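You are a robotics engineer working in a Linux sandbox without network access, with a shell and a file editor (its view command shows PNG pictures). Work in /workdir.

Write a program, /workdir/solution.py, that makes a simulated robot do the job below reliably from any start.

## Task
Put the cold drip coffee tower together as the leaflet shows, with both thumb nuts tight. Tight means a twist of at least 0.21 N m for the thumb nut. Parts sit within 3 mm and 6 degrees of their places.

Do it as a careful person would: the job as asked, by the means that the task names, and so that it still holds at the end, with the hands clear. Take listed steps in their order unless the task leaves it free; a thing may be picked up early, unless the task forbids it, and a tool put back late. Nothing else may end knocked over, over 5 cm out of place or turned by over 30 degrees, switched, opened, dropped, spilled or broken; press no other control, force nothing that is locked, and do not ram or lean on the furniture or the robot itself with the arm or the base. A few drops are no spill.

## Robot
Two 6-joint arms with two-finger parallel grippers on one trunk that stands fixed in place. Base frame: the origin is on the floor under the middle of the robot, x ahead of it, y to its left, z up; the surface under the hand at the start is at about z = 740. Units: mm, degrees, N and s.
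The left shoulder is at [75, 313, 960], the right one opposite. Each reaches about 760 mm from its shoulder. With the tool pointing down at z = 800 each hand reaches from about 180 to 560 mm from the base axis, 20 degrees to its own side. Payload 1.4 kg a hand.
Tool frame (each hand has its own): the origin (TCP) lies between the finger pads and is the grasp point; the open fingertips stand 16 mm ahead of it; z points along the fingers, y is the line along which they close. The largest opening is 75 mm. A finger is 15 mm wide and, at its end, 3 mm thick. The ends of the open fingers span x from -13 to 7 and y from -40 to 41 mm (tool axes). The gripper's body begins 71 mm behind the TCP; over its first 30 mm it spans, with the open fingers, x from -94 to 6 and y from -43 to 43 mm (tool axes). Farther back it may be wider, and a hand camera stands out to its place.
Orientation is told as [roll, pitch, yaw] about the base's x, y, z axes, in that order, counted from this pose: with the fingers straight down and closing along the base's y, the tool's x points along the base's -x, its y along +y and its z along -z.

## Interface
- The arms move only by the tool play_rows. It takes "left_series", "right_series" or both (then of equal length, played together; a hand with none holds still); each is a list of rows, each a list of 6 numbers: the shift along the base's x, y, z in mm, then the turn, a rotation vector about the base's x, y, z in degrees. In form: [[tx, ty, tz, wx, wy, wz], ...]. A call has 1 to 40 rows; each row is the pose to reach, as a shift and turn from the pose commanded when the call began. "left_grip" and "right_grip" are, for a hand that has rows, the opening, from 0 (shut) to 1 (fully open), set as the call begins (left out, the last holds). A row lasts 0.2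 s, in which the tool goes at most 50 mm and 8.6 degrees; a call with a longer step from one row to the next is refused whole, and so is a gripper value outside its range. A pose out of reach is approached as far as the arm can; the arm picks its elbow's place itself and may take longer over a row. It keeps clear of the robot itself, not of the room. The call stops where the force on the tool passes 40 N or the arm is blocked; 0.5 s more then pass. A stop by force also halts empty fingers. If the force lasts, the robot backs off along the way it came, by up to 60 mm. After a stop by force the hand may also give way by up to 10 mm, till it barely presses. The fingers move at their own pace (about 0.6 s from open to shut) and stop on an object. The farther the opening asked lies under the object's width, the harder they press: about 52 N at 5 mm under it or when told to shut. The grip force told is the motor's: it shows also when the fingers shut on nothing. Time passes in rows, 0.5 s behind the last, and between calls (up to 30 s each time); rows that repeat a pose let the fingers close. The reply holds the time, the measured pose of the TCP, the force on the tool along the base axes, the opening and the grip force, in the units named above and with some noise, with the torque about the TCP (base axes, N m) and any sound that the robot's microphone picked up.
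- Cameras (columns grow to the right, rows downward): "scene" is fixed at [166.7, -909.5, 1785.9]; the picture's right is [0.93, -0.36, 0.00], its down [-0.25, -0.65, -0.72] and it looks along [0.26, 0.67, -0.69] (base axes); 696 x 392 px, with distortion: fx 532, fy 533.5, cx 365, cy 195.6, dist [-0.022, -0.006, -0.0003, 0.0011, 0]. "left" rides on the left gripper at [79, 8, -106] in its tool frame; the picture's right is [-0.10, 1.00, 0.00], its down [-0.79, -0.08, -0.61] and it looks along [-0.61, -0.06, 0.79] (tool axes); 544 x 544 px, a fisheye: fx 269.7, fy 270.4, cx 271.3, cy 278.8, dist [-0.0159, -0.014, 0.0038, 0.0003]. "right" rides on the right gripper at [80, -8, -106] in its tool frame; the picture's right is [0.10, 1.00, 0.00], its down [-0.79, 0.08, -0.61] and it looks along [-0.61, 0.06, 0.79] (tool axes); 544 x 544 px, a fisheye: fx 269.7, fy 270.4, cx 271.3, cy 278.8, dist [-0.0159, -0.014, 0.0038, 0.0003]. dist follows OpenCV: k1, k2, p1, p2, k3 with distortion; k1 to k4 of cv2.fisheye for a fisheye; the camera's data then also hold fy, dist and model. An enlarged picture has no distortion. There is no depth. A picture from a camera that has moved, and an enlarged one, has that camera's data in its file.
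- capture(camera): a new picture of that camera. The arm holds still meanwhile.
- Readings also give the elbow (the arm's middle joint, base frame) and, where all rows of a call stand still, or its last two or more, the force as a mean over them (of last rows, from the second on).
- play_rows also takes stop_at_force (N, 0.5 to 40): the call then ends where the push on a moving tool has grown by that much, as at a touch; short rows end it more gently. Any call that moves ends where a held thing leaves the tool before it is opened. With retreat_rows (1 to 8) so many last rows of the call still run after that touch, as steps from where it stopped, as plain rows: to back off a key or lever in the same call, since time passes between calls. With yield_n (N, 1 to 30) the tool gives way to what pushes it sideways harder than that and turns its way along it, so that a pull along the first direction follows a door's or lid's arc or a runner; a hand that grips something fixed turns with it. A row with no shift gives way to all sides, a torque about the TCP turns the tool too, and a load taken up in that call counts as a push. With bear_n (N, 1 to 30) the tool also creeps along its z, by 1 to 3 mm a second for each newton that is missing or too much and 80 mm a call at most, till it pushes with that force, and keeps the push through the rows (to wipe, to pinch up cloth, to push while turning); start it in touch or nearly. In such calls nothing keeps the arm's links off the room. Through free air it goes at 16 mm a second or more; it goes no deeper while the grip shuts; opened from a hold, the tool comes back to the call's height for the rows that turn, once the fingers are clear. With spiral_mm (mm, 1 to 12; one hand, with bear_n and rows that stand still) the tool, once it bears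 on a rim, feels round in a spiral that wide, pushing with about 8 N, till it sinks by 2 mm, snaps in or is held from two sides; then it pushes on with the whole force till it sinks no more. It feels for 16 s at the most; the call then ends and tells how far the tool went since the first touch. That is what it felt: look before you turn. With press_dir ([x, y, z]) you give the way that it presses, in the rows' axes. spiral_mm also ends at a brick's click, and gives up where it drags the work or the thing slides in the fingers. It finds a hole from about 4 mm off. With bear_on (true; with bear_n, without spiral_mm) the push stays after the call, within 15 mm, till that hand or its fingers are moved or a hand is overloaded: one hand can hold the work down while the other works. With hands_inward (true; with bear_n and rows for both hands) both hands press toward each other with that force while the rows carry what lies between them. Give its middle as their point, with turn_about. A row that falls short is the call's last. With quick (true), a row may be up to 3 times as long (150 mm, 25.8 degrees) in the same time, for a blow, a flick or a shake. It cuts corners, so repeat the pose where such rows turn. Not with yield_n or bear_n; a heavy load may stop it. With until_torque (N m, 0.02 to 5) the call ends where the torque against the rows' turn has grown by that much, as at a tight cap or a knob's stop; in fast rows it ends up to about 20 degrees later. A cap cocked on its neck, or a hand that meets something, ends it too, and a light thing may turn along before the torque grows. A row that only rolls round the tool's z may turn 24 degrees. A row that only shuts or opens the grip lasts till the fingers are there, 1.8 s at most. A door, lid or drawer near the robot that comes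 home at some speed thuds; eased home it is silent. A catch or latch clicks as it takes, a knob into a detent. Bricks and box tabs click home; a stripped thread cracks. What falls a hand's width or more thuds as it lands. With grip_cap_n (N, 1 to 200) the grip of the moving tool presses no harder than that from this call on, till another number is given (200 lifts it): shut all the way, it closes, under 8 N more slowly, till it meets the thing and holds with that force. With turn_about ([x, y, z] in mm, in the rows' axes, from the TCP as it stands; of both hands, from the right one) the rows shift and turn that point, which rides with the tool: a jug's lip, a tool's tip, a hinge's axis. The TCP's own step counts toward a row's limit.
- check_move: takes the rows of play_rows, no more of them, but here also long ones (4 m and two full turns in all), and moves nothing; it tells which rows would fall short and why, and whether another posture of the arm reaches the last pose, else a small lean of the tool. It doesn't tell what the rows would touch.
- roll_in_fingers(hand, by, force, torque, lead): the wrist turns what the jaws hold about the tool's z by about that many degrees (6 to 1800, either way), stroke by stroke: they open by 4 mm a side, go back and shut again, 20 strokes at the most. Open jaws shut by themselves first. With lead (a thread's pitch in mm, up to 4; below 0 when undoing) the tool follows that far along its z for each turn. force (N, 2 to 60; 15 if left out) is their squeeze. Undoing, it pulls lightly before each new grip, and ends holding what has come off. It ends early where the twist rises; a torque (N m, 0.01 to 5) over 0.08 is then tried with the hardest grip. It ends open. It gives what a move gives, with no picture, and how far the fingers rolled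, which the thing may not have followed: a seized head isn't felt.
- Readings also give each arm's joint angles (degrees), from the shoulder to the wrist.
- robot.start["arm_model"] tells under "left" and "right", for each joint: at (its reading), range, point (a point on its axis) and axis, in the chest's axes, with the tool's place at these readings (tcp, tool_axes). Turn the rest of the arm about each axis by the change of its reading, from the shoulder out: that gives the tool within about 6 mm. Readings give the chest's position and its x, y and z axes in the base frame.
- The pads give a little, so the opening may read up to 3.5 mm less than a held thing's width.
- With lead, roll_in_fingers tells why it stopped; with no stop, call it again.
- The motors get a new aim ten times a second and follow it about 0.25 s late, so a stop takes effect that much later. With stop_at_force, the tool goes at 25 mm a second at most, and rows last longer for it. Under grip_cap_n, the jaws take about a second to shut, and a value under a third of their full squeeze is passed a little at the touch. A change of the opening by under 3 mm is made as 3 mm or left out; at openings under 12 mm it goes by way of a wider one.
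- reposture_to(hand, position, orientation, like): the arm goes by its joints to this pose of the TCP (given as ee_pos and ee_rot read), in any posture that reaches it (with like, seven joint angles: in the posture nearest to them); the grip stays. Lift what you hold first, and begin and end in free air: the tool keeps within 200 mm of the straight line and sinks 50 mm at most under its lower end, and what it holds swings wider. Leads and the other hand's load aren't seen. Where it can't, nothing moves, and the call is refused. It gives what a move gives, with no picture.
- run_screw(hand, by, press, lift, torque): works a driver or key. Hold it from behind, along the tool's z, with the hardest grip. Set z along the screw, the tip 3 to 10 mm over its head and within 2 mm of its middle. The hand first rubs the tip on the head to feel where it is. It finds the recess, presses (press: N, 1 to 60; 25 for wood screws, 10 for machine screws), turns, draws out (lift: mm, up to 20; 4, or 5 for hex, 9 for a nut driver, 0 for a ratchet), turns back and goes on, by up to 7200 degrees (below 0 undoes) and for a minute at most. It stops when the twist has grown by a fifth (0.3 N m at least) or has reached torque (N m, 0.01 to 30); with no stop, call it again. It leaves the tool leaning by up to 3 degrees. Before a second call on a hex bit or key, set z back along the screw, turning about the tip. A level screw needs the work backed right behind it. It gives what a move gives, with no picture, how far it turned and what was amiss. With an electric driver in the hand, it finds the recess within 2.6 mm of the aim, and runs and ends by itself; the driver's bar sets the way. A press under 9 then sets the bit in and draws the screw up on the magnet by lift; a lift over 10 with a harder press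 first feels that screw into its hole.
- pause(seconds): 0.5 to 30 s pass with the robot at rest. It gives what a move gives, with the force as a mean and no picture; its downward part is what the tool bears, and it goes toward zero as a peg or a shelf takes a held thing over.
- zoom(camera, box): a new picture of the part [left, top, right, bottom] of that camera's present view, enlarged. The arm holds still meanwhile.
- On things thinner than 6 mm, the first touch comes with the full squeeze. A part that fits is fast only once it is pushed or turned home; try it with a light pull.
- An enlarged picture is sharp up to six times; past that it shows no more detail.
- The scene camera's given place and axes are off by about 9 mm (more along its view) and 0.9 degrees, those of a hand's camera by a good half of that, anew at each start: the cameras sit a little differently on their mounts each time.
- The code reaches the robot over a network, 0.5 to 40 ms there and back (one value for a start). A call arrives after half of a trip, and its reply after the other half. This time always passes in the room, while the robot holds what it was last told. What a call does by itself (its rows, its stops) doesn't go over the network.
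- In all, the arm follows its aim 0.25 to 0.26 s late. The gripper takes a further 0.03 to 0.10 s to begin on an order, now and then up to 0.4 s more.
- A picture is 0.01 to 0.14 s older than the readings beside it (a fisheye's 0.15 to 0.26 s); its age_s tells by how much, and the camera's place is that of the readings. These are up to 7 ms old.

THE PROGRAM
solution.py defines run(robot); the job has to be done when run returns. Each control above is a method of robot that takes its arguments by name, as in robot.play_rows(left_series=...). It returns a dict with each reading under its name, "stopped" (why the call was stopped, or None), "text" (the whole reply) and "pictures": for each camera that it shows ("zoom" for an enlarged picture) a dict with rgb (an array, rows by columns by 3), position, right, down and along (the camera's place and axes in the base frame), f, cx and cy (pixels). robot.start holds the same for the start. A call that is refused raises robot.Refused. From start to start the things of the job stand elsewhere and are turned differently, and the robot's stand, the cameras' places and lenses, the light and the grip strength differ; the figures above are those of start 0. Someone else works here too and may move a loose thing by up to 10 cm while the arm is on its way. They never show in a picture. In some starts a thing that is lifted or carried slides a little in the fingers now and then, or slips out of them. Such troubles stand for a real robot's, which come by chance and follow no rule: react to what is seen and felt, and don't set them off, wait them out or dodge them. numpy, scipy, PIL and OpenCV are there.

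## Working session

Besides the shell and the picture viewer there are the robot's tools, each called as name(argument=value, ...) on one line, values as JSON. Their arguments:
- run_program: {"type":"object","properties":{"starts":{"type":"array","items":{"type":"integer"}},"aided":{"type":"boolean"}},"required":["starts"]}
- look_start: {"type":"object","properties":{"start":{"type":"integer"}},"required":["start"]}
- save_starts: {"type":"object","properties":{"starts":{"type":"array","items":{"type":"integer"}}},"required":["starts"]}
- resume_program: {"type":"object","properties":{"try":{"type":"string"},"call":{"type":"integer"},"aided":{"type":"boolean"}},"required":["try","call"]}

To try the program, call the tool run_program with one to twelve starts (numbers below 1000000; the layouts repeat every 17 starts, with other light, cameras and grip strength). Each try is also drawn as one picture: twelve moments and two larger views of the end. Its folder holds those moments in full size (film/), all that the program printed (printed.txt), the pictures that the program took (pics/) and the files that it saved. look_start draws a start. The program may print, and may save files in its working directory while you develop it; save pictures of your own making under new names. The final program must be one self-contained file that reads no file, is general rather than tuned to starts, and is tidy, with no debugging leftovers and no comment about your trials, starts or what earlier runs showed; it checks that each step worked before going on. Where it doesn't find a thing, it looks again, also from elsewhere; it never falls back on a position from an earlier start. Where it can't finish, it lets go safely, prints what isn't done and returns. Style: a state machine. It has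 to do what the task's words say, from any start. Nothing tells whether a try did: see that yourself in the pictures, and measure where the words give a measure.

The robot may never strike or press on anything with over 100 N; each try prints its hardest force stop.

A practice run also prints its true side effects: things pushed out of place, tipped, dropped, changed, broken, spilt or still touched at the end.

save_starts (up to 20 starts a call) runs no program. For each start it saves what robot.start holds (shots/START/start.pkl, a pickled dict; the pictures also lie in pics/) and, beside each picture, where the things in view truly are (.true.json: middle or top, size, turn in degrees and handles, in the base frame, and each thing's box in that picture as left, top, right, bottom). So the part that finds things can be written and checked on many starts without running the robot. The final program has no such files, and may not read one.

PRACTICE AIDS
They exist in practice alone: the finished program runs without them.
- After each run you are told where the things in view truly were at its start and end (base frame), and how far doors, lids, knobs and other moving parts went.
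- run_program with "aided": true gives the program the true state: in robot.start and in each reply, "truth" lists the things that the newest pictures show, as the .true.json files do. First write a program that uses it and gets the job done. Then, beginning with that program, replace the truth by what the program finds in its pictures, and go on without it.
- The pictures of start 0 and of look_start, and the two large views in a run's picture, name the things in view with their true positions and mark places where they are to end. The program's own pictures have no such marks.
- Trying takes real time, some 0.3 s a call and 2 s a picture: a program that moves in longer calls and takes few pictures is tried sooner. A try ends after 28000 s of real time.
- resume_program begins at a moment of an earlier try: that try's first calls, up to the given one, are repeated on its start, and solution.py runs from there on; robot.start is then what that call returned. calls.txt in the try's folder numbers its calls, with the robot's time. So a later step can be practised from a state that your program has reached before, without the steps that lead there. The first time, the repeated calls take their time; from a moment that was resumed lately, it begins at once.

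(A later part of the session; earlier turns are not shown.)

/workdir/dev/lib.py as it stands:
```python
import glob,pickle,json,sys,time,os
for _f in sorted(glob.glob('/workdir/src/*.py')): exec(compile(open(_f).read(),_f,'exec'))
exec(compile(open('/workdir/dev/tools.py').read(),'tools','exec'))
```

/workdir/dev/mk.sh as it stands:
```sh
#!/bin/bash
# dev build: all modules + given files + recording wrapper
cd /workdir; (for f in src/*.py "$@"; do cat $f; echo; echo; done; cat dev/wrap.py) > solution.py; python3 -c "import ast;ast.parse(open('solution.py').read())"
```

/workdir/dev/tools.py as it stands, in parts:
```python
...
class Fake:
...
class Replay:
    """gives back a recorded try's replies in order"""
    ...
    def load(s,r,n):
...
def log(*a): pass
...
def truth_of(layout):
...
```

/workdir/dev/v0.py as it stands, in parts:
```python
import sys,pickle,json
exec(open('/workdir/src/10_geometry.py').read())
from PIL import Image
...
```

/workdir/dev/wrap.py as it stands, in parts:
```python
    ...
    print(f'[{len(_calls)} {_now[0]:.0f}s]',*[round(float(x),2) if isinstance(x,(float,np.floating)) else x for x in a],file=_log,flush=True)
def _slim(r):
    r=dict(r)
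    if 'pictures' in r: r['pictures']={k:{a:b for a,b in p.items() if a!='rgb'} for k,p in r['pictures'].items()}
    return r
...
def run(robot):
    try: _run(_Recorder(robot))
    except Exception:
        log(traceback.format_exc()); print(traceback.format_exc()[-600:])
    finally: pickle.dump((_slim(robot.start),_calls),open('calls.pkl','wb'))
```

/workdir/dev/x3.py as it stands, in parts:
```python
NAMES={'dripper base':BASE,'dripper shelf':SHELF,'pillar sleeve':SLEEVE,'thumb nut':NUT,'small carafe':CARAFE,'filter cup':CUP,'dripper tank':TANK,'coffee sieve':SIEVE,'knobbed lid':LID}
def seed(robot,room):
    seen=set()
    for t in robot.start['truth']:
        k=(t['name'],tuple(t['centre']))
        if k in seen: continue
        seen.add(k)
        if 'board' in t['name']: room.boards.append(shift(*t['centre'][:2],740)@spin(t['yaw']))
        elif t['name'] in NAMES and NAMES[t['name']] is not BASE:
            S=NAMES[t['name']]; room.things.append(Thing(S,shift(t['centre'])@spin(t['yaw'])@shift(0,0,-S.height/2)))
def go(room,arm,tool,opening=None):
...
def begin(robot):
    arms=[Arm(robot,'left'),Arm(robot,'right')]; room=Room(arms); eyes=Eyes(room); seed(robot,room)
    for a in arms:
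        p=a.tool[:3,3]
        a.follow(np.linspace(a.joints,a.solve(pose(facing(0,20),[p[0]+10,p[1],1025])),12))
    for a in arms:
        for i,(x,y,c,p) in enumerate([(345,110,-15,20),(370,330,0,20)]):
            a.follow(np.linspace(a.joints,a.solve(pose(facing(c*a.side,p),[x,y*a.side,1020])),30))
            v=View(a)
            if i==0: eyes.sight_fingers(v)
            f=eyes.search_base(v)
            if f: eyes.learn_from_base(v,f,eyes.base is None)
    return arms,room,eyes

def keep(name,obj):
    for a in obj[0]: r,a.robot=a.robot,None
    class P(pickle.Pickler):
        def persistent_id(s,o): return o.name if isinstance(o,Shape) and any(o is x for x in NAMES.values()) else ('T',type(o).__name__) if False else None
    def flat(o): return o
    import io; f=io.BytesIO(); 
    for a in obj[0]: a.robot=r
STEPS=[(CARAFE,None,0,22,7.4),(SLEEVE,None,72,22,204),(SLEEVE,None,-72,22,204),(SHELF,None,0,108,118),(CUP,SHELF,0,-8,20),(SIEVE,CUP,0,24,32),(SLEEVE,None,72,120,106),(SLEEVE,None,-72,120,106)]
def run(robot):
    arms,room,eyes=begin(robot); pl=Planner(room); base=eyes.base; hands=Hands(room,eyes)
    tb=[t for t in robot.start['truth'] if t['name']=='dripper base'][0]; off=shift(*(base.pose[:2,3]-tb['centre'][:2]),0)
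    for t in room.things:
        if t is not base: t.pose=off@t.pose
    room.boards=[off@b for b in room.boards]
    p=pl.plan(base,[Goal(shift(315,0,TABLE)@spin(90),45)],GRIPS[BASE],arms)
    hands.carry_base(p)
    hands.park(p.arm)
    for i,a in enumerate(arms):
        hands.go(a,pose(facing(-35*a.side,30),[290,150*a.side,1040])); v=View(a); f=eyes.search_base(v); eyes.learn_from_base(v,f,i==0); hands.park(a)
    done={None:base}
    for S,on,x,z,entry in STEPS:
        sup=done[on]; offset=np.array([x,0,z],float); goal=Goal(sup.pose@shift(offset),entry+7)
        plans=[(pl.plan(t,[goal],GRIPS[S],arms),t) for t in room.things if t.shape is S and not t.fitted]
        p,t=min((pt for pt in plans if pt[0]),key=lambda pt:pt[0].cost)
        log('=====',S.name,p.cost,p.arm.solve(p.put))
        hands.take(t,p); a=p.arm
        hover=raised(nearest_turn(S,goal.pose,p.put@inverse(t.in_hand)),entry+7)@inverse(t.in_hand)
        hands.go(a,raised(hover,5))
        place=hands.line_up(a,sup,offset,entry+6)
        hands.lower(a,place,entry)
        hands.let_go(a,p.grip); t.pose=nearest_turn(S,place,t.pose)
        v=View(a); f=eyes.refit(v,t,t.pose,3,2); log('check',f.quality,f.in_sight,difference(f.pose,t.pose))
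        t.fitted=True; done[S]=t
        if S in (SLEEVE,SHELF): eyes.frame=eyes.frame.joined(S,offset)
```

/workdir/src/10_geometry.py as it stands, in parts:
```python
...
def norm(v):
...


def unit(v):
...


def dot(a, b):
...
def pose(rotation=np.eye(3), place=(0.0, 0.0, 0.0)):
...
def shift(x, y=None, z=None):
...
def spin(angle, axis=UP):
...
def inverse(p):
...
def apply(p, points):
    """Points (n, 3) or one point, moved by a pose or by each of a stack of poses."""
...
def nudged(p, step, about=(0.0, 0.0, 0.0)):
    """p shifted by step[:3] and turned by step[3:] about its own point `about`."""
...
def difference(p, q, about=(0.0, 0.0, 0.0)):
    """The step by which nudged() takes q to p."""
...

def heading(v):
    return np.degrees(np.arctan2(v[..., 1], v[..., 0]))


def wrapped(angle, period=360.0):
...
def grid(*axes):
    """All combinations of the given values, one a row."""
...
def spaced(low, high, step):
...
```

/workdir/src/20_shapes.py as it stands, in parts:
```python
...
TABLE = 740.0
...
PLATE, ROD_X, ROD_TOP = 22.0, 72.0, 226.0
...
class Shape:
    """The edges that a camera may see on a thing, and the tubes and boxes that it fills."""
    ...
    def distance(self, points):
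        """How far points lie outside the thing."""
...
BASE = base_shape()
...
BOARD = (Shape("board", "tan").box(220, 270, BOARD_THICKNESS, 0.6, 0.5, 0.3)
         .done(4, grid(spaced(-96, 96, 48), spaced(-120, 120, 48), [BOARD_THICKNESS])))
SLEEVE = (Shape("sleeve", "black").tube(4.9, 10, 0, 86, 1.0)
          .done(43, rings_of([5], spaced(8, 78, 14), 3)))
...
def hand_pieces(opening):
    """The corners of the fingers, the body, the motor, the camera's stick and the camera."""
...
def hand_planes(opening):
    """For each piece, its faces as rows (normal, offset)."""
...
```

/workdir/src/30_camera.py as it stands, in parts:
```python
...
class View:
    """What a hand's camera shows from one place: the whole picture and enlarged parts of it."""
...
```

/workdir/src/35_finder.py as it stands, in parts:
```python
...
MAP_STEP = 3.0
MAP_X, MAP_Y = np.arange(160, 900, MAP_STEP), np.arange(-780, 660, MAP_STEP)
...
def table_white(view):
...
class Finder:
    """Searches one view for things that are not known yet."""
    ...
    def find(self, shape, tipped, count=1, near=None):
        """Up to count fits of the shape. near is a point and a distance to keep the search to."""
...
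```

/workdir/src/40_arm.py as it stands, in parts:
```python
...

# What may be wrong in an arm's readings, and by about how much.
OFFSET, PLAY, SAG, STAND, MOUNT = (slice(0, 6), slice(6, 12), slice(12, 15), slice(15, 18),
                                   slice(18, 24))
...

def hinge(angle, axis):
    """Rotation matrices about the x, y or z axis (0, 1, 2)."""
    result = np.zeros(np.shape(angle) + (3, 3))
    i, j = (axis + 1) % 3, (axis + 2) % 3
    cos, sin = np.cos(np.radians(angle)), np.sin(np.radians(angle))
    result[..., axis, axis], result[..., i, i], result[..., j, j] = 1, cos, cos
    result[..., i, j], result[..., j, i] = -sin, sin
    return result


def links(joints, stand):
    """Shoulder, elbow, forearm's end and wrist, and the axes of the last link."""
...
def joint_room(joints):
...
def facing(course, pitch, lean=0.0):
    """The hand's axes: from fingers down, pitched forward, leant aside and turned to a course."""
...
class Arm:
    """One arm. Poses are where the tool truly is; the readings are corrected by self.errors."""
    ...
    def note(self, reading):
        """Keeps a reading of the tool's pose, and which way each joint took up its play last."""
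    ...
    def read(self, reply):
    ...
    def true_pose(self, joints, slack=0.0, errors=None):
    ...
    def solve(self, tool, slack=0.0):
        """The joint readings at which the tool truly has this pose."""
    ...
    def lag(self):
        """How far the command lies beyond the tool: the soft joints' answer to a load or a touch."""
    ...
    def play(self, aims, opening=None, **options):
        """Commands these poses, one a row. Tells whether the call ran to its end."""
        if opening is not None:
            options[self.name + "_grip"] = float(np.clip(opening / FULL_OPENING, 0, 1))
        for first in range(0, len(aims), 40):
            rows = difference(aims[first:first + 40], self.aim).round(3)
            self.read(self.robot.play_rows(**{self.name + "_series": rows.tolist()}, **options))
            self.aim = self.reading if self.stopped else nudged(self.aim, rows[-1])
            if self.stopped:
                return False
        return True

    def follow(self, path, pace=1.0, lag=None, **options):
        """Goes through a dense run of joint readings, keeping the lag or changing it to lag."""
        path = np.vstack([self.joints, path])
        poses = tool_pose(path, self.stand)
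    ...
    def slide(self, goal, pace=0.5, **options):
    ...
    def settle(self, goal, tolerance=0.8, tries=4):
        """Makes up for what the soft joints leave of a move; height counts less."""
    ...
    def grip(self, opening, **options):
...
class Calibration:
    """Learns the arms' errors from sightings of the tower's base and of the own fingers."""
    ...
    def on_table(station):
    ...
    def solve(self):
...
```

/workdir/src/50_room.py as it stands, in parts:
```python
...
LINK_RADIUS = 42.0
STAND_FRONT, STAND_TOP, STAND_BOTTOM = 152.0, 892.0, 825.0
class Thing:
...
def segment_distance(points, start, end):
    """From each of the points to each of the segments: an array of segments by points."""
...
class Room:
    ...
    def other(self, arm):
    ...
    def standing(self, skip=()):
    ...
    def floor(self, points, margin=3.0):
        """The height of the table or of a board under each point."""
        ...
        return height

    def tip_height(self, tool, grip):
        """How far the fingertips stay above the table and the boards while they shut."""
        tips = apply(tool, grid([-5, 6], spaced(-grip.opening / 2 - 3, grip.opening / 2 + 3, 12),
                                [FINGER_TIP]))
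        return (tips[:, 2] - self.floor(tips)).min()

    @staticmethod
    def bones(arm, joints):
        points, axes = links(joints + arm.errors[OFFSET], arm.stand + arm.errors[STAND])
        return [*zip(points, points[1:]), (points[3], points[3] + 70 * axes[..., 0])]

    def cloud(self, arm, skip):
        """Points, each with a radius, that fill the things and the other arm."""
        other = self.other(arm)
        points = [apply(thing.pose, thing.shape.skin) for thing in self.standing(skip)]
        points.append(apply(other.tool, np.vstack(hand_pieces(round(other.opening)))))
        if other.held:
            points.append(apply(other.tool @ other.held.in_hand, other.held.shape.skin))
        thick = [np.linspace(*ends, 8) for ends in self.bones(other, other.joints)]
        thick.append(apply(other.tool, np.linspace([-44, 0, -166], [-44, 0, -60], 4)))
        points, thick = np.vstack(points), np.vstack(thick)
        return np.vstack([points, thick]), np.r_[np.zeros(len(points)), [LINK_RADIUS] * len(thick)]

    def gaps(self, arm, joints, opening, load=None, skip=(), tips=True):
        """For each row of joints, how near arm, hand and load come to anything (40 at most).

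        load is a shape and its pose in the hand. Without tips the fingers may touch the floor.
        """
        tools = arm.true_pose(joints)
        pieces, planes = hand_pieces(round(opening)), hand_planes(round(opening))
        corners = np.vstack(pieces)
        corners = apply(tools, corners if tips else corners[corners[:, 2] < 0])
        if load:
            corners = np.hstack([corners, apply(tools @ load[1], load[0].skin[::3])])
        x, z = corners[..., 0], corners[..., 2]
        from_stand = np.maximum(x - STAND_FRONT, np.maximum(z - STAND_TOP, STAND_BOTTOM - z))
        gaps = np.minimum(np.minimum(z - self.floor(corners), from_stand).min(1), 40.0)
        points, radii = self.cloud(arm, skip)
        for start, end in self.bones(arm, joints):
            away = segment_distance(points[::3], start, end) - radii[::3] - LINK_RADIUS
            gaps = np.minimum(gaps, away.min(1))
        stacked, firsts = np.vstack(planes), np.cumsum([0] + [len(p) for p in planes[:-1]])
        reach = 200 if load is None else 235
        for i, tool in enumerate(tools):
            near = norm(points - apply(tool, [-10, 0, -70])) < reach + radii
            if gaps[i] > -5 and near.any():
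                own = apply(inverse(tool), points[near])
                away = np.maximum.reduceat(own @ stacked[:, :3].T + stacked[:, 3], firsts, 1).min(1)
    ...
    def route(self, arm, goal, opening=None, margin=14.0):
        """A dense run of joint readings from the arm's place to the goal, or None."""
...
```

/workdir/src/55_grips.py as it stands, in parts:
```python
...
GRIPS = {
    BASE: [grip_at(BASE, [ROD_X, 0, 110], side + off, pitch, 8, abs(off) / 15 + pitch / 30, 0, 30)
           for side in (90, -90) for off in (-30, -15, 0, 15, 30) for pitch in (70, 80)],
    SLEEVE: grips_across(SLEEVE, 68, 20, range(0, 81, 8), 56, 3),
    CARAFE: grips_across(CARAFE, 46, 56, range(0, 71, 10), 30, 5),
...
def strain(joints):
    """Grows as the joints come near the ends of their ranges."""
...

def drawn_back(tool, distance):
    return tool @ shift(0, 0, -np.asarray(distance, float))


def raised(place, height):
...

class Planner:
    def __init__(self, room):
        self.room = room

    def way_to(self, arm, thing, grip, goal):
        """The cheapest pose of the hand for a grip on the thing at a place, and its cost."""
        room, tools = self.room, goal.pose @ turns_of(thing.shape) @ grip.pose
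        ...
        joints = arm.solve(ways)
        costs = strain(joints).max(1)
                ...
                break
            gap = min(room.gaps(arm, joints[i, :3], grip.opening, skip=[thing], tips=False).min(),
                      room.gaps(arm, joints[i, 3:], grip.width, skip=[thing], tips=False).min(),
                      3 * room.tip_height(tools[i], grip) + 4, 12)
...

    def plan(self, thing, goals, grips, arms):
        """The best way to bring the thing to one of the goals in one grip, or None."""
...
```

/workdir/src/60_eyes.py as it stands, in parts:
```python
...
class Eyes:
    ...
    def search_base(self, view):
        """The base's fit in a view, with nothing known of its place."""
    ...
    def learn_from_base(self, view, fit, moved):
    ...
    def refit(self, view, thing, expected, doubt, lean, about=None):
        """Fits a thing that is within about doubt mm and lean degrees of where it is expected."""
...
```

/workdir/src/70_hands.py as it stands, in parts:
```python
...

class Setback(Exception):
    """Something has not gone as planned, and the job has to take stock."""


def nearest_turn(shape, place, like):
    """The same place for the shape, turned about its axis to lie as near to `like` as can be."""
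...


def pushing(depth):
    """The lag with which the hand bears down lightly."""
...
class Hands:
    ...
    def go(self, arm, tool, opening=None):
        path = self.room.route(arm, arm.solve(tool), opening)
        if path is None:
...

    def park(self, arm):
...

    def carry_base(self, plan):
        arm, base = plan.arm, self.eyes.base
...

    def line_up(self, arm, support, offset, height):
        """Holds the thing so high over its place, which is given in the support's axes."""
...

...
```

View /workdir/runs/010_start0/film.png

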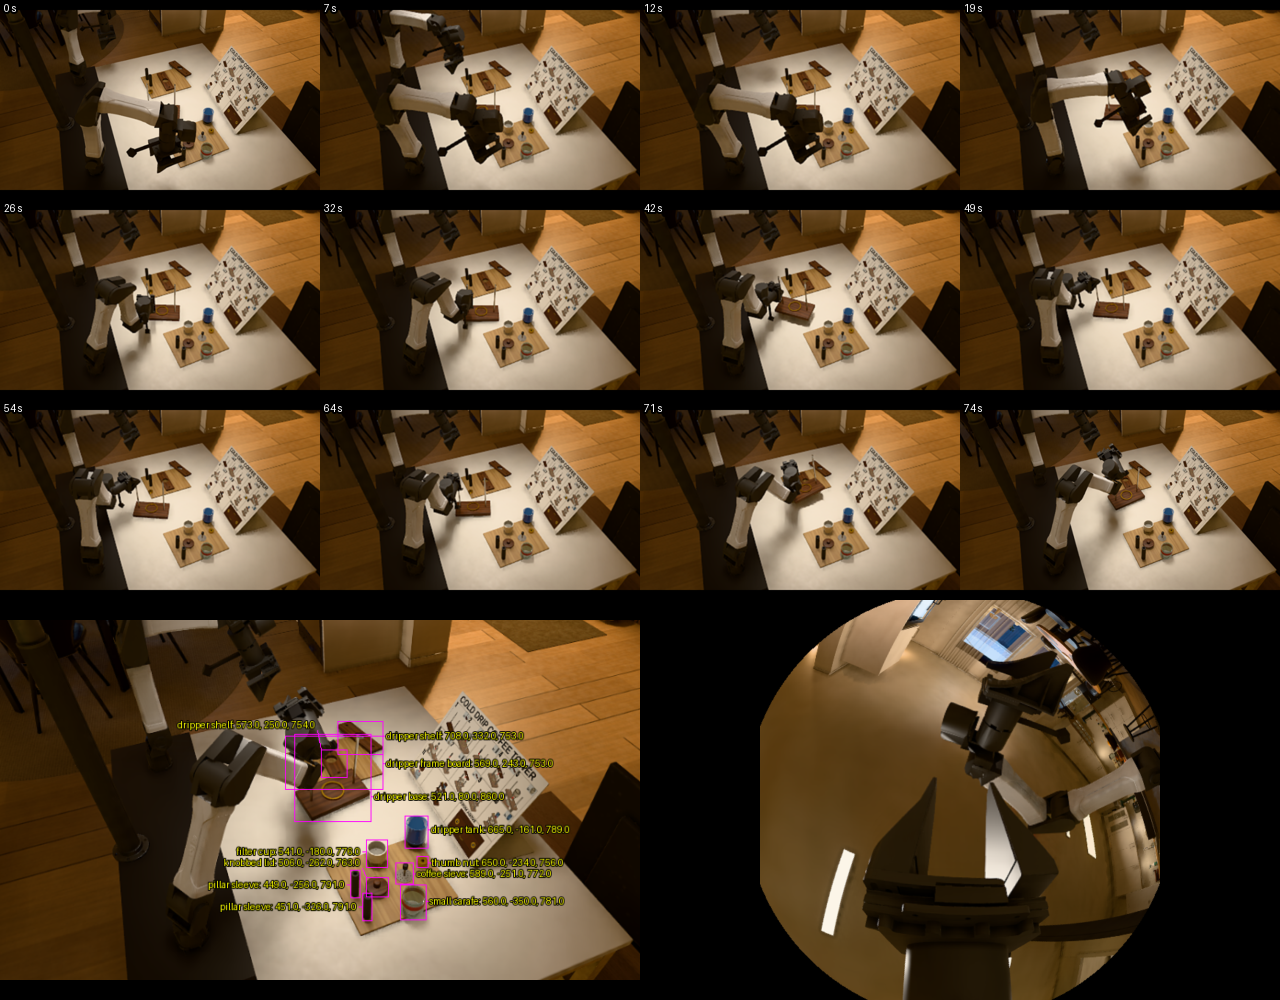

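```bash
cd /workdir
cat > src/75_base.py <<'E'
# ----------------------------------------------------------------------------------------------
# Sliding the base to where both arms can work on the top of the tower.
# ----------------------------------------------------------------------------------------------

WORK_PLACE = np.array([320.0, 0.0, 90.0])
WORK_LEEWAY = np.array([18.0, 22.0, 9.0])
TRAIL = 132.0
PULL_HEIGHT, PULL_OPENING = 85.0, 36.0


def off_work_place(stations):
    """How far the base is from the work place; up to 1 is near enough."""
    off = stations - WORK_PLACE
    off[..., 2] = wrapped(off[..., 2], 180)
    return norm(off / WORK_LEEWAY)


def dragged(stations, rod, ends, count=12):
    """Where the base passes while one of its rods is pulled straight to the given places.

    A point near the other rod trails behind. Also tells how much of the way is a push.
    """
    way = hinge(stations[..., 2], 2)[..., :2, 0] * rod
    start = stations[..., :2] + ROD_X * way
    step, passed, pushed = (ends - start) / count, [], 0.0
    for i in range(1, count + 1):
        pushed = pushed + np.maximum(-dot(step, way), 0)
        way = unit(way * TRAIL + step)
        passed.append(np.concatenate([start + i * step - ROD_X * way,
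                                      heading(way * rod)[..., None]], -1))
    return np.stack(passed, -2), pushed


class BaseMover:
    def __init__(self, room, hands):
        self.room, self.hands = room, hands

    def pulls(self, base):
        """Pulls, as a rod and the stations passed, in the order of how well a second one ends."""
        room = self.room
        free = room.free_table([base]).reshape(len(MAP_X), len(MAP_Y))
        rim = np.array([p for p in grid(spaced(-100, 100, 25), spaced(-55, 55, 28), [0])
                        if abs(p[0]) == 100 or abs(p[1]) == 55])

        def cost(passed, pushed):
            cells = (apply(Calibration.on_table(passed[..., 1::2, :]), rim)[..., :2]
                     - [MAP_X[0], MAP_Y[0]]) / MAP_STEP
            i, j = np.moveaxis(np.clip(cells, 0, np.array(free.shape) - 1).astype(int), -1, 0)
            return np.maximum(14 - free[i, j].min(-1), 0).sum(-1) / 25 + pushed / 60

        here = np.r_[base.pose[:2, 3], heading(base.pose[:3, 0])]
        firsts = grid(spaced(260, 420, 16), spaced(-150, 150, 17))
        seconds = np.vstack([grid([-16, 0, 16], [-30, -10, 10, 30]) + WORK_PLACE[:2] + [0, y]
                             for y in (-ROD_X, ROD_X)])
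        found = []
        for rod in (1, -1):
            passed, pushed = dragged(here, rod, firsts)
            then, pushed_then = dragged(passed[:, None, -1], -rod, seconds)
            rest = (cost(then, pushed_then) + off_work_place(then[..., -1, :])).min(1) + 0.7
            total = cost(passed, pushed) + np.minimum(rest, off_work_place(passed[:, -1]))
            found += [(value, rod, np.vstack([here, way])) for value, way in zip(total, passed)]
        return [pull[1:] for pull in sorted(found, key=lambda pull: pull[0])]

    def hand_way(self, arm, base, rod, stations):
        """The cost and the poses of a hand that leads the rod through these stations."""
        places, here = Calibration.on_table(stations), base.pose
        points = apply(places, [ROD_X * rod, 0, PULL_HEIGHT])
        course = heading(points - arm.stand)
        best = np.inf, None
        for first, last in grid(*[[0, -20, 20, -40, 40]] * 2):
            tools = pose(facing(course + np.linspace(first, last, len(course)), 70), points)
            tools = drawn_back(tools, 3)
            joints = arm.solve(np.vstack([drawn_back(tools[[0, -1]], 26), tools[::2]]))
            cost = strain(joints).max()
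            for row, place in zip(joints, np.vstack([places[[0, -1]], places[::2]])):
                if cost < best[0]:
                    base.pose = place
                    gap = self.room.gaps(arm, row[None], PULL_OPENING)[0]
                    cost = max(cost, strain(joints).max() + 12 / min(gap, 10) if gap > 4 else np.inf)
            if cost < best[0]:
                best = cost, tools
        base.pose = here
        return best

    def pull(self, base):
        """Makes one pull toward the work place."""
        for rod, stations in self.pulls(base)[:40]:
            (cost, tools), arm = min(((self.hand_way(arm, base, rod, stations), arm)
                                      for arm in self.room.arms), key=lambda pair: pair[0][0])
            if tools is not None:
                break
        else:
            raise Setback("no way to slide the base")
        log('pull', arm.name, rod, cost, stations[0], stations[-1])
        hands, planned = self.hands, base.pose
        hands.park(self.room.other(arm))
        hands.go(arm, drawn_back(tools[0], 30), PULL_OPENING)
        fit = hands.eyes.refit(View(arm), base, base.pose, 6, 0.6)
        error = difference(fit.pose, planned, [ROD_X * rod, 0, PULL_HEIGHT])
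        log('near', fit.quality, fit.in_sight, error)
        take = shift(*error[:2], 0) @ tools[0]
        arm.settle(drawn_back(take, 26), 3)
        arm.slide(take, 0.3)
        arm.aim = arm.reading
        arm.grip(0, grip_cap_n=25)
        log('gripped', arm.opening, difference(arm.tool, take))
        arm.follow(arm.solve(tools[1:]), 0.25)
        log('pulled', difference(arm.tool, tools[-1]), arm.force)
        arm.slide(nudged(arm.tool, difference(tools[-1], arm.tool) * [1, 1, 0, 0, 0, 0]), 0.2)
        log('pulled', difference(arm.tool, tools[-1]), arm.force, arm.opening)
        arm.slide(arm.tool, 0.3, lag=pushing(0))
        arm.grip(PULL_OPENING, grip_cap_n=200)
        base.pose = shift(*difference(arm.tool, tools[-1])[:2], 0) @ Calibration.on_table(stations[-1])
        log('expected', base.pose[:2, 3], heading(base.pose[:3, 0]))
        arm.slide(drawn_back(arm.tool, 26), 0.4)
        arm.slide(raised(arm.tool, 160), 0.7)
        hands.park(arm)
E
python3 - <<'E'
p='/workdir/src/50_room.py'; s=open(p).read()
s=s.replace('''    def tip_height(''','''    def free_table(self, skip):
        """For each point of the map, how far the bare table is free around it."""
        points = grid(MAP_X, MAP_Y, [TABLE])
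        free = (self.floor(points, 0) == TABLE).reshape(len(MAP_X), len(MAP_Y)).astype(np.uint8)
        for thing in self.standing(skip):
            cells = (apply(thing.pose, thing.shape.skin)[:, 1::-1] - [MAP_Y[0], MAP_X[0]]) / MAP_STEP
            cv2.fillConvexPoly(free, cv2.convexHull(cells.round().astype(np.int32)), 0)
        outside, inside = (cv2.distanceTransform(m, cv2.DIST_L2, 3) for m in (free, 1 - free))
        return (outside - inside).ravel() * MAP_STEP

    def tip_height(''')
open(p,'w').write(s)
p='/workdir/src/70_hands.py'; s=open(p).read()
a=s.index("    def carry_base"); b=s.index("    def line_up")
s=s[:a]+s[b:]
a=s.index("class Setback"); b=s.index("def nearest_turn")
s=s[:a]+s[b:]
open(p,'w').write(s)
p='/workdir/src/40_arm.py'; s=open(p).read()
s=s.replace('''def hinge(angle''','''class Setback(Exception):
    """Something has not gone as planned, and the job has to take stock."""


def hinge(angle''')
s=s.replace('''            if self.stopped:
                return False
        return True

    def follow''','''            if self.stopped:
                return False
            if norm(self.lag[:3]) > MOST_LAG:
                raise Setback(f"the {self.name} hand is held back")
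        return True

    def follow''').replace("\n# What may be wrong","MOST_LAG = 60.0\n\n# What may be wrong",1)
open(p,'w').write(s)
p='/workdir/src/55_grips.py'; s=open(p).read()
a=s.index("    BASE: [grip_at"); b=s.index("    SLEEVE: grips")
s=s[:a]+s[b:]
open(p,'w').write(s)
s=open('/workdir/dev/x3.py').read()
a=s.index("def keep("); b=s.index("STEPS=")
s=s[:a]+s[b:]
a=s.index("    p=pl.plan(base"); b=s.index("    done={None")
s=s[:a]+'''    mover=BaseMover(room,hands)
    for _ in range(4):
        if off_work_place(eyes.calibration.stations[-1])<1: break
        mover.pull(base)
        for i,a in enumerate(arms):
            hands.go(a,pose(facing(-35*a.side,30),[290,150*a.side,1040])); v=View(a); f=eyes.search_base(v); eyes.learn_from_base(v,f,i==0); hands.park(a)
'''+s[b:]
open('/workdir/dev/x3.py','w').write(s)
E
cat > dev/t.py <<'E'
exec(open('dev/lib.py').read())
def setup(s):
    st=pickle.load(open(f'shots/{s}/start.pkl','rb')); arms=[Arm(Fake(st),h) for h in('left','right')]; room=Room(arms)
    for a in arms: a.note(pose(facing(0,20),[370,330*a.side,1020]))
    for t in truth_of(s):
        if 'board' in t['name']: room.boards.append(true_pose(t)[1])
        elif t['name'] in NAMES: room.things.append(Thing(*true_pose(t)))
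    return arms,room,[t for t in room.things if t.shape is BASE][0]
np.set_printoptions(precision=0)
for s in range(17):
    arms,room,base=setup(s); m=BaseMover(room,None); out=[]; t0=time.time()
    for k in range(4):
        for n,(rod,stations) in enumerate(m.pulls(base)[:40]):
            (c,tools),arm=min(((m.hand_way(a,base,rod,stations),a) for a in arms),key=lambda p:p[0][0])
            if tools is not None: break
        free=room.free_table([base]).reshape(len(MAP_X),len(MAP_Y)); P=apply(Calibration.on_table(stations),BASE.skin); g=free[((P[...,0]-MAP_X[0])/3).astype(int),((P[...,1]-MAP_Y[0])/3).astype(int)].min()
        base.pose=Calibration.on_table(stations[-1]); out.append(f'{arm.name[0]}#{n} c{c:.1f} g{g:.0f} {stations[-1]}')
        if off_work_place(stations[-1])<1: break
    print(s,len(room.boards),' | '.join(out),'%.1fs'%(time.time()-t0))
E
python3 dev/t.py
```

```text
0 1 r#0 c2.3 g40 [344. 100. 136.] | l#0 c2.9 g58 [323.   5.  91.] 0.4s
1 1 r#0 c2.2 g20 [354. 113. -31.] | l#0 c2.9 g40 [324.   5. -90.] 0.3s
2 1 r#0 c2.4 g17 [348. 105. -39.] | l#0 c2.9 g32 [323.   5. -89.] 0.3s
3 2 l#0 c2.3 g17 [ 356. -100. -153.] | l#0 c3.2 g3 [319. -22. -94.] | l#0 c2.3 g3 [314. -78. -95.] | r#0 c2.8 g3 [318. -22. -95.] 0.8s
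4 2 r#0 c2.2 g17 [363. 138. -10.] | r#0 c3.3 g-14 [322.   5. -89.] 0.3s
5 2 l#0 c2.3 g14 [370. -63.  31.] | l#0 c3.3 g7 [309. -22.  91.] | r#0 c2.6 g17 [309.  -5.  91.] 0.5s
6 1 r#0 c2.2 g26 [355. 115. -29.] | l#0 c2.9 g51 [324.   5. -90.] 0.3s
7 2 l#0 c2.3 g28 [346. -86.  41.] | r#0 c2.9 g29 [321.  -5.  88.] 0.4s
8 2 l#0 c2.3 g14 [ 331. -164.  -11.] | l#0 c3.6 g7 [297.  -2. -73.] | l#0 c2.5 g7 [286. -12. -85.] | r#0 c2.6 g11 [291.  -5. -91.] 0.5s
9 2 l#0 c2.3 g15 [ 351. -108. -145.] | r#0 c2.9 g16 [324.  -5. -90.] 0.3s
10 1 r#0 c3.3 g-14 [337.  17. -67.] | l#0 c2.4 g-14 [327.   4. -79.] | l#0 c2.4 g-12 [334.   2. -73.] | r#0 c2.3 g-12 [346.  12. -85.] 0.8s
11 2 l#0 c2.3 g14 [ 371.  -82. -151.] | l#0 c3.3 g23 [325.  -5. -90.] 0.4s
12 1 r#0 c2.2 g37 [345. 128. -18.] | r#0 c3.3 g40 [319.   5. -86.] 0.3s
13 2 l#0 c2.3 g17 [373. -69.  25.] | l#0 c3.3 g6 [321.  -5.  88.] 0.4s
14 1 r#0 c3.2 g7 [343.   4. 119.] | l#0 c2.8 g7 [319. -12.  94.] 0.4s
15 2 r#0 c2.5 g19 [352. 110. -34.] | l#0 c2.9 g15 [313.   5. -94.] 0.4s
16 2 r#0 c2.3 g11 [364.  55. -39.] | l#0 c2.8 g6 [322.   5. -89.] 0.4s
```

```bash
cd /workdir; python3 - <<'E'
s=open('/workdir/dev/x3.py').read()
s=s.replace("if 'board' in t['name']: room.boards.append(shift(*t['centre'][:2],740)@spin(t['yaw']))\n        elif","if")
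s=s.replace("    return arms,room,eyes","        room.boards+=[f.pose for f in Finder(v,table_white(v),room.floor,[(BASE,eyes.base.pose)]+[(BOARD,b) for b in room.boards]).find(BOARD,False)]\n    log('boards',[b[:3,3] for b in room.boards])\n    return arms,room,eyes").replace("    room.boards=[off@b for b in room.boards]\n","")
open('/workdir/dev/x3.py','w').write(s)
E
dev/mk.sh dev/x3.py
```

```text
(no output)
```

run_program(starts=[0], aided=true)

```text
start 0: the program ran to its end; ended at 63 s after 53 calls; force stops 0; side effects: none; picture: runs/011_start0/film.png
truly, at the start (base frame, mm): dripper base middle [457.0, -9.0, 853.0], turned 156.0 degrees; pillar sleeve middle [468.0, 311.0, 791.0], turned -89.0 degrees; pillar sleeve middle [451.0, -326.0, 791.0], turned -88.0 degrees; dripper shelf middle [708.0, 332.0, 753.0], turned 107.0 degrees; pillar sleeve middle [469.0, 241.0, 791.0], turned -89.0 degrees; pillar sleeve middle [449.0, -256.0, 791.0], turned -88.0 degrees; dripper shelf middle [569.0, 243.0, 754.0], turned -90.0 degrees; small carafe middle [560.0, -350.0, 781.0], turned -39.0 degrees; filter cup middle [541.0, -180.0, 776.0], turned -85.0 degrees; coffee sieve middle [589.0, -251.0, 772.0], turned -88.0 degrees; dripper tank middle [665.0, -161.0, 789.0], turned -121.0 degrees; knobbed lid middle [506.0, -262.0, 763.0], turned 4.0 degrees; thumb nut middle [447.0, 177.0, 756.0], turned 152.0 degrees; thumb nut middle [650.0, -234.0, 756.0], turned -11.0 degrees; dripper cup board middle [549.0, -253.0, 753.0], turned -88.0 degrees
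truly, at the end (base frame, mm): dripper base middle [355.0, 80.0, 853.0], turned 139.0 degrees; pillar sleeve middle [468.0, 311.0, 791.0], turned -89.0 degrees; pillar sleeve middle [451.0, -326.0, 791.0], turned -88.0 degrees; dripper shelf middle [708.0, 332.0, 753.0], turned 107.0 degrees; pillar sleeve middle [469.0, 241.0, 791.0], turned -89.0 degrees; pillar sleeve middle [449.0, -256.0, 791.0], turned -88.0 degrees; dripper shelf middle [569.0, 243.0, 754.0], turned -90.0 degrees; small carafe middle [560.0, -350.0, 781.0], turned -39.0 degrees; filter cup middle [541.0, -180.0, 776.0], turned -85.0 degrees; coffee sieve middle [589.0, -251.0, 772.0], turned -88.0 degrees; dripper tank middle [665.0, -161.0, 789.0], turned -121.0 degrees; knobbed lid middle [506.0, -262.0, 763.0], turned 4.0 degrees; thumb nut middle [447.0, 177.0, 756.0], turned 152.0 degrees; thumb nut middle [650.0, -234.0, 756.0], turned -11.0 degrees; dripper cup board middle [549.0, -253.0, 753.0], turned -88.0 degrees; dripper frame board middle [569.0, 243.0, 753.0], turned -89.0 degrees
Traceback (most recent call last):
  File "solution.py", line 1643, in run
    try: _run(_Recorder(robot))
         ~~~~^^^^^^^^^^^^^^^^^^
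  File "solution.py", line 1598, in run
    mover.pull(base)
    ~~~~~~~~~~^^^^^^
  File "solution.py", line 1537, in pull
    hands.go(arm, drawn_back(tools[0], 30), PULL_OPENING)
    ~~~~~~~~^^^^^^^^^^^^^^^^^^^^^^^^^^^^^^^^^^^^^^^^^^^^^
  File "solution.py", line 1350, in go
    raise Setback("no free way")
<run_path>.Setback: no free way
```

```bash
cd /workdir; sed -n '11,100p' $(ls -d runs/* | tail -1)/log.txt | cut -c1-170
```

```text
[26 20s] boards [array([565.4, 241.7, 736.6]), array([ 537.5, -254.6,  738.8])]
[26 20s] pull right 1 2.42 [446.9  -9.7 155.3] [345.5  85.2 138. ]
[31 28s] near 0.63 0.83 [-2.7  3.6  0.7  1.   0.  -0.1]
[34 34s] gripped 7.8 [ 0.3  1.1  0.7 -0.   0.1 -0. ]
[35 38s] pulled [ 20.6 -14.7   0.7  -0.5  -0.8  -5.8] [ 2.7 -5.9  4.3]
[36 40s] pulled [-3.2  4.8  1.1 -0.2 -0.4 -4.8] [ 1.1 -4.   3.1] 7.3
[38 42s] expected [342.6  89.2] 138.0
[43 52s] search base left 0.51
[46 52s] base left 0.73 1.0 [346.5  77.9 138.3] [ 0.5  1.4  0.5 -0.4  0.2  0. ]
[49 59s] search base right 0.64
[52 59s] base right 0.71 1.0 [343.2  79.7 138.5] [ 0.4 -0.   0.4  0.2  0.2  0.1]
[53 63s] pull left -1 2.93 [343.2  79.7 138.5] [319.2   5.2  93.8]
[53 63s] Traceback (most recent call last):
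  File "solution.py", line 1643, in run
    try: _run(_Recorder(robot))
         ~~~~^^^^^^^^^^^^^^^^^^
  File "solution.py", line 1598, in run
    mover.pull(base)
    ~~~~~~~~~~^^^^^^
  File "solution.py", line 1537, in pull
    hands.go(arm, drawn_back(tools[0], 30), PULL_OPENING)
    ~~~~~~~~^^^^^^^^^^^^^^^^^^^^^^^^^^^^^^^^^^^^^^^^^^^^^
  File "solution.py", line 1350, in go
    raise Setback("no free way")
<run_path>.Setback: no free way
```

```bash
cd /workdir; cat > dev/t.py <<'E'
exec(open('dev/lib.py').read()); exec(open('dev/x3.py').read())
try: run(Replay('011_start0'))
except Setback as e:
    tb=e.__traceback__
    while tb.tb_next: tb=tb.tb_next
    L=tb.tb_frame.f_locals; arm=L['arm']; room=L['self'].room; goal=arm.solve(L['tool'])
    print(arm.joints,goal,L['tool'][:3,3],room.gaps(arm,np.array([arm.joints,goal]),36))
    print(room.gaps(arm,np.linspace(arm.joints,goal,20),36))
    pickle.dump((arm.joints,goal),open('/tmp/x.pkl','wb'))
    for k in range(4):
        t=time.time(); r=room.route(arm,goal,36); print(r is not None,time.time()-t)
E
python3 dev/t.py
```

```text
[ 5.44 -0.5  95.49 62.71  0.21  1.98] [-58.47  26.03 137.97 -39.55 -55.81 -33.54] [366.16  31.2  836.29] [40.   15.06]
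[ 40.    40.    40.    40.    40.    40.    40.    40.    40.    24.96   8.96 -10.93 -31.47 -32.97 -19.9  -10.69 -12.95  -3.45   5.1   15.06]
False 1.1264820098876953
False 1.1311609745025635
False 1.1163866519927979
False 1.1156892776489258
```

```bash
cd /workdir; python3 - <<'E'
p='/workdir/src/50_room.py'; s=open(p).read()
a=s.index("    @staticmethod\n    def bones")
s=s[:a].rstrip()+'''


def bones(arm, joints):
    points, axes = links(joints + arm.errors[OFFSET], arm.stand + arm.errors[STAND])
    return [*zip(points, points[1:]), (points[3], points[3] + 70 * axes[..., 0])]


class Space:
    """The room as one arm meets it, with its fingers so far open and with what it holds."""

    WEIGHTS = np.array([8, 8, 6, 4, 3, 2.0])

    def __init__(self, room, arm, opening, skip=()):
        self.room, self.arm, self.load = room, arm, arm.held
        self.corners, planes = np.vstack(hand_pieces(round(opening))), hand_planes(round(opening))
        self.planes, self.firsts = np.vstack(planes), np.cumsum([0] + [len(p) for p in planes[:-1]])
        self.corners = self.corners[self.corners[:, 2] < 0] if skip else self.corners
        if self.load:
            self.corners = np.vstack([self.corners,
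                                      apply(self.load.in_hand, self.load.shape.skin[::3])])
        other = room.other(arm)
        thin = [apply(thing.pose, thing.shape.skin) for thing in room.standing(skip)]
        thin.append(apply(other.tool, np.vstack(hand_pieces(round(other.opening)))))
        if other.held:
            thin.append(apply(other.tool @ other.held.in_hand, other.held.shape.skin))
        thick = [np.linspace(*ends, 8) for ends in bones(other, other.joints)]
        thick.append(apply(other.tool, np.linspace([-44, 0, -166], [-44, 0, -60], 4)))
        self.points = np.vstack(thin + thick)
        self.radii = LINK_RADIUS * (np.arange(len(self.points)) >= sum(map(len, thin)))

    def gaps(self, joints):
        """For each row of joints, how near arm, hand and load come to anything (40 at most)."""
        tools, points, radii = self.arm.true_pose(joints), self.points, self.radii
        corners = apply(tools, self.corners)
        x, z = corners[..., 0], corners[..., 2]
        from_stand = np.maximum(x - STAND_FRONT, np.maximum(z - STAND_TOP, STAND_BOTTOM - z))
        gaps = np.minimum(np.minimum(z - self.room.floor(corners), from_stand).min(1), 40.0)
        for start, end in bones(self.arm, joints):
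            away = segment_distance(points[::3], start, end) - radii[::3] - LINK_RADIUS
            gaps = np.minimum(gaps, away.min(1))
        for i, tool in enumerate(tools):
            near = norm(points - apply(tool, [-10, 0, -70])) < (235 if self.load else 190) + radii
            if gaps[i] > -5 and near.any():
                own = apply(inverse(tool), points[near])
                away = np.maximum.reduceat(self.planes[:, :3] @ own.T + self.planes[:, 3:],
                                           self.firsts).min(0)
                if self.load:
                    in_load = apply(inverse(self.load.in_hand), own)
                    away = np.minimum(away, self.load.shape.distance(in_load))
                gaps[i] = min(gaps[i], (away - radii[near]).min())
        return gaps

    def length(self, a, b):
        return norm((a - b) * self.WEIGHTS)

    def leg(self, a, b):
        return np.linspace(a, b, int(self.length(a, b) / 12) + 2)[1:]

    def stops_near(self, joints, round_):
        """Places to try on the way: at first up and back from here, later anywhere nearby."""
        random, tool = self.room.random, self.arm.true_pose(joints)
        if round_ == 0:
            stops = self.arm.solve(np.array([raised(drawn_back(tool, back), up) for back, up in
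                                             grid([0, 25, 60], [0, 30, 80, 140, 200])[1:]]))
        else:
            stops = joints + random.normal(0, 1, (12, 6)) * random.uniform(15, 130) / self.WEIGHTS
        return stops[joint_room(stops) > 0]

    def route(self, goal, margin=14.0):
        """A dense run of joint readings from the arm's place to the goal, or None.

        Two trees of free legs grow, one from each end, till a free leg joins them.
        """
        ends = np.array([self.arm.joints, goal])
        at_ends = self.gaps(ends)

        def clear(rows):
            wanted = np.min([gap - 1.5 + 0.1 * self.length(rows, end)
                             for gap, end in zip(at_ends, ends)], 0)
            return self.gaps(rows) >= np.minimum(wanted, margin)

        def free(a, b):
            return all(clear(self.leg(a, b)[::-step]).all() for step in (5, 1))

        def shortened(way):
            if len(way) == 1:
                return []
            reach = next(i for i in range(len(way) - 1, 0, -1) if i == 1 or free(way[0], way[i]))
            return [self.leg(way[0], way[reach])] + shortened(way[reach:])

        if free(*ends):
            return self.leg(*ends)
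        trees = [[end]] * 1 if False else ([[ends[0]]], [[ends[1]]])
        for round_ in range(40):
            for side, (tree, other) in enumerate((trees, trees[::-1])):
                way = tree[self.room.random.integers(len(tree))]
                stops = self.stops_near(way[-1], round_)
                for stop in stops[clear(stops)] if len(stops) else []:
                    if free(way[-1], stop):
                        tree.append(way + [stop])
                        for rest in sorted(other, key=lambda w: self.length(w[-1], stop))[:2]:
                            if free(stop, rest[-1]):
                                whole = tree[-1] + rest[::-1]
                                return np.vstack(shortened(whole[::-1] if side else whole))
        return None
'''
s=s.replace("trees = [[end]] * 1 if False else ([[ends[0]]], [[ends[1]]])","trees = [[ends[0]]], [[ends[1]]]")
open(p,'w').write(s)
p='/workdir/src/55_grips.py'; s=open(p).read()
a=s.index("def drawn_back"); b=s.index("class Planner"); mv=s[a:b]; s=s[:a]+s[b:]
s=s.replace('''        best = np.inf, None
        for i in''','''        opened, shut = (Space(room, arm, width, [thing]) for width in (grip.opening, grip.width))
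        best = np.inf, None
        for i in''').replace('''min(room.gaps(arm, joints[i, :3], grip.opening, skip=[thing], tips=False).min(),
                      room.gaps(arm, joints[i, 3:], grip.width, skip=[thing], tips=False).min(),''','''min(opened.gaps(joints[i, :3]).min(), shut.gaps(joints[i, 3:]).min(),''')
s=s.replace('''        opened, shut =''','''        if costs.min() == np.inf:
            return np.inf, None
        opened, shut =''')
open(p,'w').write(s)
p='/workdir/src/10_geometry.py'; s=open(p).read()
s=s.replace("def heading(",mv+"def heading(")
open(p,'w').write(s)
p='/workdir/src/70_hands.py'; s=open(p).read()
s=s.replace("self.room.route(arm, arm.solve(tool), opening)","Space(self.room, arm, opening or arm.opening).route(arm.solve(tool))")
open(p,'w').write(s)
p='/workdir/src/75_base.py'; s=open(p).read()
s=s.replace("self.room.gaps(arm, row[None], PULL_OPENING)[0]","Space(self.room, arm, PULL_OPENING).gaps(row[None])[0]")
open(p,'w').write(s)
E
cat > dev/t.py <<'E'
exec(open('dev/lib.py').read()); exec(open('dev/x3.py').read())
try: run(Replay('011_start0'))
except (Setback,EOFError) as e:
    tb=e.__traceback__
    while tb.tb_frame.f_code.co_name!='go': tb=tb.tb_next
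    L=tb.tb_frame.f_locals; arm=L['arm']; room=L['self'].room; goal=arm.solve(L['tool'])
    for k in range(6):
        t=time.time(); r=Space(room,arm,36).route(goal); print(r is not None and len(r),time.time()-t)
E
python3 dev/t.py
```

```text
140 0.4670436382293701
101 0.32350683212280273
86 0.5128133296966553
100 0.33075881004333496
97 0.4039034843444824
88 0.21414494514465332
```

```bash
cd /workdir; cat > dev/state.py <<'E'
import pickle
def save_state(obj,path):
    G=globals(); named={id(v):k for k,v in G.items() if isinstance(v,Shape) or (isinstance(v,type) and v.__module__==Shape.__module__)}
    class P(pickle.Pickler):
        def persistent_id(s,o): return 'robot' if type(o).__name__ in('_Recorder','Replay','Fake') else named.get(id(o))
    with open(path,'wb') as f: P(f).dump(obj)
def load_state(path,robot):
    class U(pickle.Unpickler):
        def persistent_load(s,k): return robot if k=='robot' else globals()[k]
    return U(open(path,'rb')).load()
E
python3 - <<'E'
p='/workdir/dev/wrap.py'; s=open(p).read()
s=s.replace("def _slim","def checkpoint(obj): save_state(obj,f'state_{len(_calls)}.pkl')\ndef _slim")
s=s.replace("print(traceback.format_exc()[-600:])","print(traceback.format_exc().splitlines()[-1])")
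open(p,'w').write(s)
p='/workdir/dev/mk.sh'; s=open(p).read()
s=s.replace('cat dev/wrap.py','cat dev/state.py dev/wrap.py'); open(p,'w').write(s)
open('/workdir/dev/tools.py','a').write("exec(open('/workdir/dev/state.py').read())\ndef checkpoint(o): pass\n")
s=open('/workdir/dev/x3.py').read()
s=s.replace("def run(robot):\n    arms,room,eyes=begin","def prepare(robot):\n    arms,room,eyes=begin")
s=s.replace('''    done={None:base}
    for S,on,x,z,entry in STEPS:
''','''    return hands,{None:base},0
RESUME=None
def run(robot):
    hands,done,k=load_state(RESUME,robot) if RESUME else prepare(robot)
    room,eyes=hands.room,hands.eyes; arms=room.arms; pl=Planner(room)
    for k,(S,on,x,z,entry) in list(enumerate(STEPS))[k:]:
        checkpoint((hands,done,k))
''')
open('/workdir/dev/x3.py','w').write(s)
E
cat > dev/log.sh <<'E'
#!/bin/bash
# last run's log from line $1 on, without tracebacks' bodies
d=${3:-$(ls -d /workdir/runs/* | tail -1)}; echo $d; grep -v '^  ' $d/log.txt | sed -n "${1:-1},${2:-\$}p" | sed 's/  */ /g; s/\[ /[/g; s/ \]/]/g' | cut -c1-170
E
chmod +x dev/log.sh; dev/mk.sh dev/x3.py
```

```text
(no output)
```

run_program(starts=[0], aided=true)

```text
start 0: the program ran to its end; ended at 159 s after 117 calls; force stops 0; side effects: drip carafe is still touched; picture: runs/012_start0/film.png
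truly, at the start (base frame, mm): dripper base middle [457.0, -9.0, 853.0], turned 156.0 degrees; pillar sleeve middle [468.0, 311.0, 791.0], turned -89.0 degrees; pillar sleeve middle [451.0, -326.0, 791.0], turned -88.0 degrees; dripper shelf middle [708.0, 332.0, 753.0], turned 107.0 degrees; pillar sleeve middle [469.0, 241.0, 791.0], turned -89.0 degrees; pillar sleeve middle [449.0, -256.0, 791.0], turned -88.0 degrees; dripper shelf middle [569.0, 243.0, 754.0], turned -90.0 degrees; small carafe middle [560.0, -350.0, 781.0], turned -39.0 degrees; filter cup middle [541.0, -180.0, 776.0], turned -85.0 degrees; coffee sieve middle [589.0, -251.0, 772.0], turned -88.0 degrees; dripper tank middle [665.0, -161.0, 789.0], turned -121.0 degrees; knobbed lid middle [506.0, -262.0, 763.0], turned 4.0 degrees; thumb nut middle [447.0, 177.0, 756.0], turned 152.0 degrees; thumb nut middle [650.0, -234.0, 756.0], turned -11.0 degrees; dripper cup board middle [549.0, -253.0, 753.0], turned -88.0 degrees
truly, at the end (base frame, mm): dripper base middle [344.0, 14.0, 853.0], turned 89.0 degrees; pillar sleeve middle [468.0, 311.0, 791.0], turned -89.0 degrees; pillar sleeve middle [451.0, -326.0, 791.0], turned -88.0 degrees; dripper shelf middle [708.0, 332.0, 753.0], turned 107.0 degrees; pillar sleeve middle [469.0, 241.0, 791.0], turned -89.0 degrees; pillar sleeve middle [449.0, -256.0, 791.0], turned -88.0 degrees; dripper shelf middle [569.0, 243.0, 754.0], turned -90.0 degrees; small carafe middle [554.0, -349.0, 814.0], turned -39.0 degrees; filter cup middle [541.0, -180.0, 776.0], turned -85.0 degrees; coffee sieve middle [589.0, -251.0, 772.0], turned -88.0 degrees; dripper tank middle [665.0, -161.0, 789.0], turned -121.0 degrees; knobbed lid middle [506.0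, -262.0, 763.0], turned 4.0 degrees; thumb nut middle [447.0, 177.0, 756.0], turned 152.0 degrees; thumb nut middle [650.0, -234.0, 756.0], turned -11.0 degrees; dripper cup board middle [549.0, -253.0, 753.0], turned -88.0 degrees; dripper frame board middle [569.0, 243.0, 753.0], turned -89.0 degrees
<run_path>.Setback: no free way
```

```bash
cd /workdir; dev/log.sh 22 110
```

```text
/workdir/runs/012_start0
[52 61s] pull left -1 2.91 [346.5 76.7 136.9] [320.6 5.3 92.7]
[57 67s] near 0.6 0.69 [3.1 -1.8 -1.3 -0.2 0.4 0.9]
[60 72s] gripped 7.8 [0.3 -2.2 -0.1 -0.8 0.2 -0.3]
[61 77s] pulled [17.2 18.8 5.1 0.7 -2.2 5.9] [2.8 3.6 2.1]
[62 79s] pulled [2.4 1.1 6.5 1.1 -2.9 6.] [3.2 4.6 1.4] 7.8
[64 82s] expected [323.9 6.3] 92.73
[69 92s] search base left 0.6
[72 92s] base left 0.66 1.0 [336.5 14.4 91.9] [0.4 1. 0.9 -0.2 0.2 0.]
[75 98s] search base right 0.66
[78 98s] base right 0.68 1.0 [336.5 14.3 91.8] [0.5 -0.7 0.3 0.3 0.1 -0.1]
[79 102s] pull left -1 2.49 [336.5 14.3 91.8] [329.7 5.1 85.5]
[85 115s] near 0.61 0.74 [2.1 -4.3 0.9 -0.5 0.2 0.5]
[88 120s] gripped 7.8 [0.3 -0.5 -0.2 -0.5 0.3 0.4]
[89 124s] pulled [5.6 1.3 0.9 -0.3 -0.1 1.7] [2.1 -0.3 -0.1]
[90 126s] pulled [5.4 2.2 2.1 -0.1 -0.7 2.5] [3.7 0.3 -0.3] 7.8
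[92 128s] expected [335.9 8.1] 85.48
[97 138s] search base left 0.64
[100 138s] base left 0.67 1.0 [332.9 13.6 88.5] [0.3 0.6 0.3 -0.2 0.1 0.]
[103 145s] search base right 0.67
[106 145s] base right 0.68 1.0 [333. 13.6 88.5] [0.3 -0.5 0.2 0.2 0.1 -0.]
[107 149s] ===== carafe 4.26 [55.4 30.3 106.3 21.8 25.8 53.7]
[110 152s] take carafe right pitch 30.0 0.65 1.0 [-5. -2.9 -0.6 0. -0.5 1.2] [-5.8 41.1 93.3 12.1 -2.5 -5.1]
[114 157s] gripped 55.1 [-0.2 -0.2 0.7 -0.2 0.1 -0.2] [0.3 -0.4 0.1 -0.1 -0.1 -0.2]
[117 159s] held 0.62 0.82 [-0.6 -0.1 1.1 -0. -0.4 1.8] lag [5.5 -0.4 11.2 -0.3 -1.7 0.2] 55.1
[117 159s] Traceback (most recent call last):
<run_path>.Setback: no free way
```

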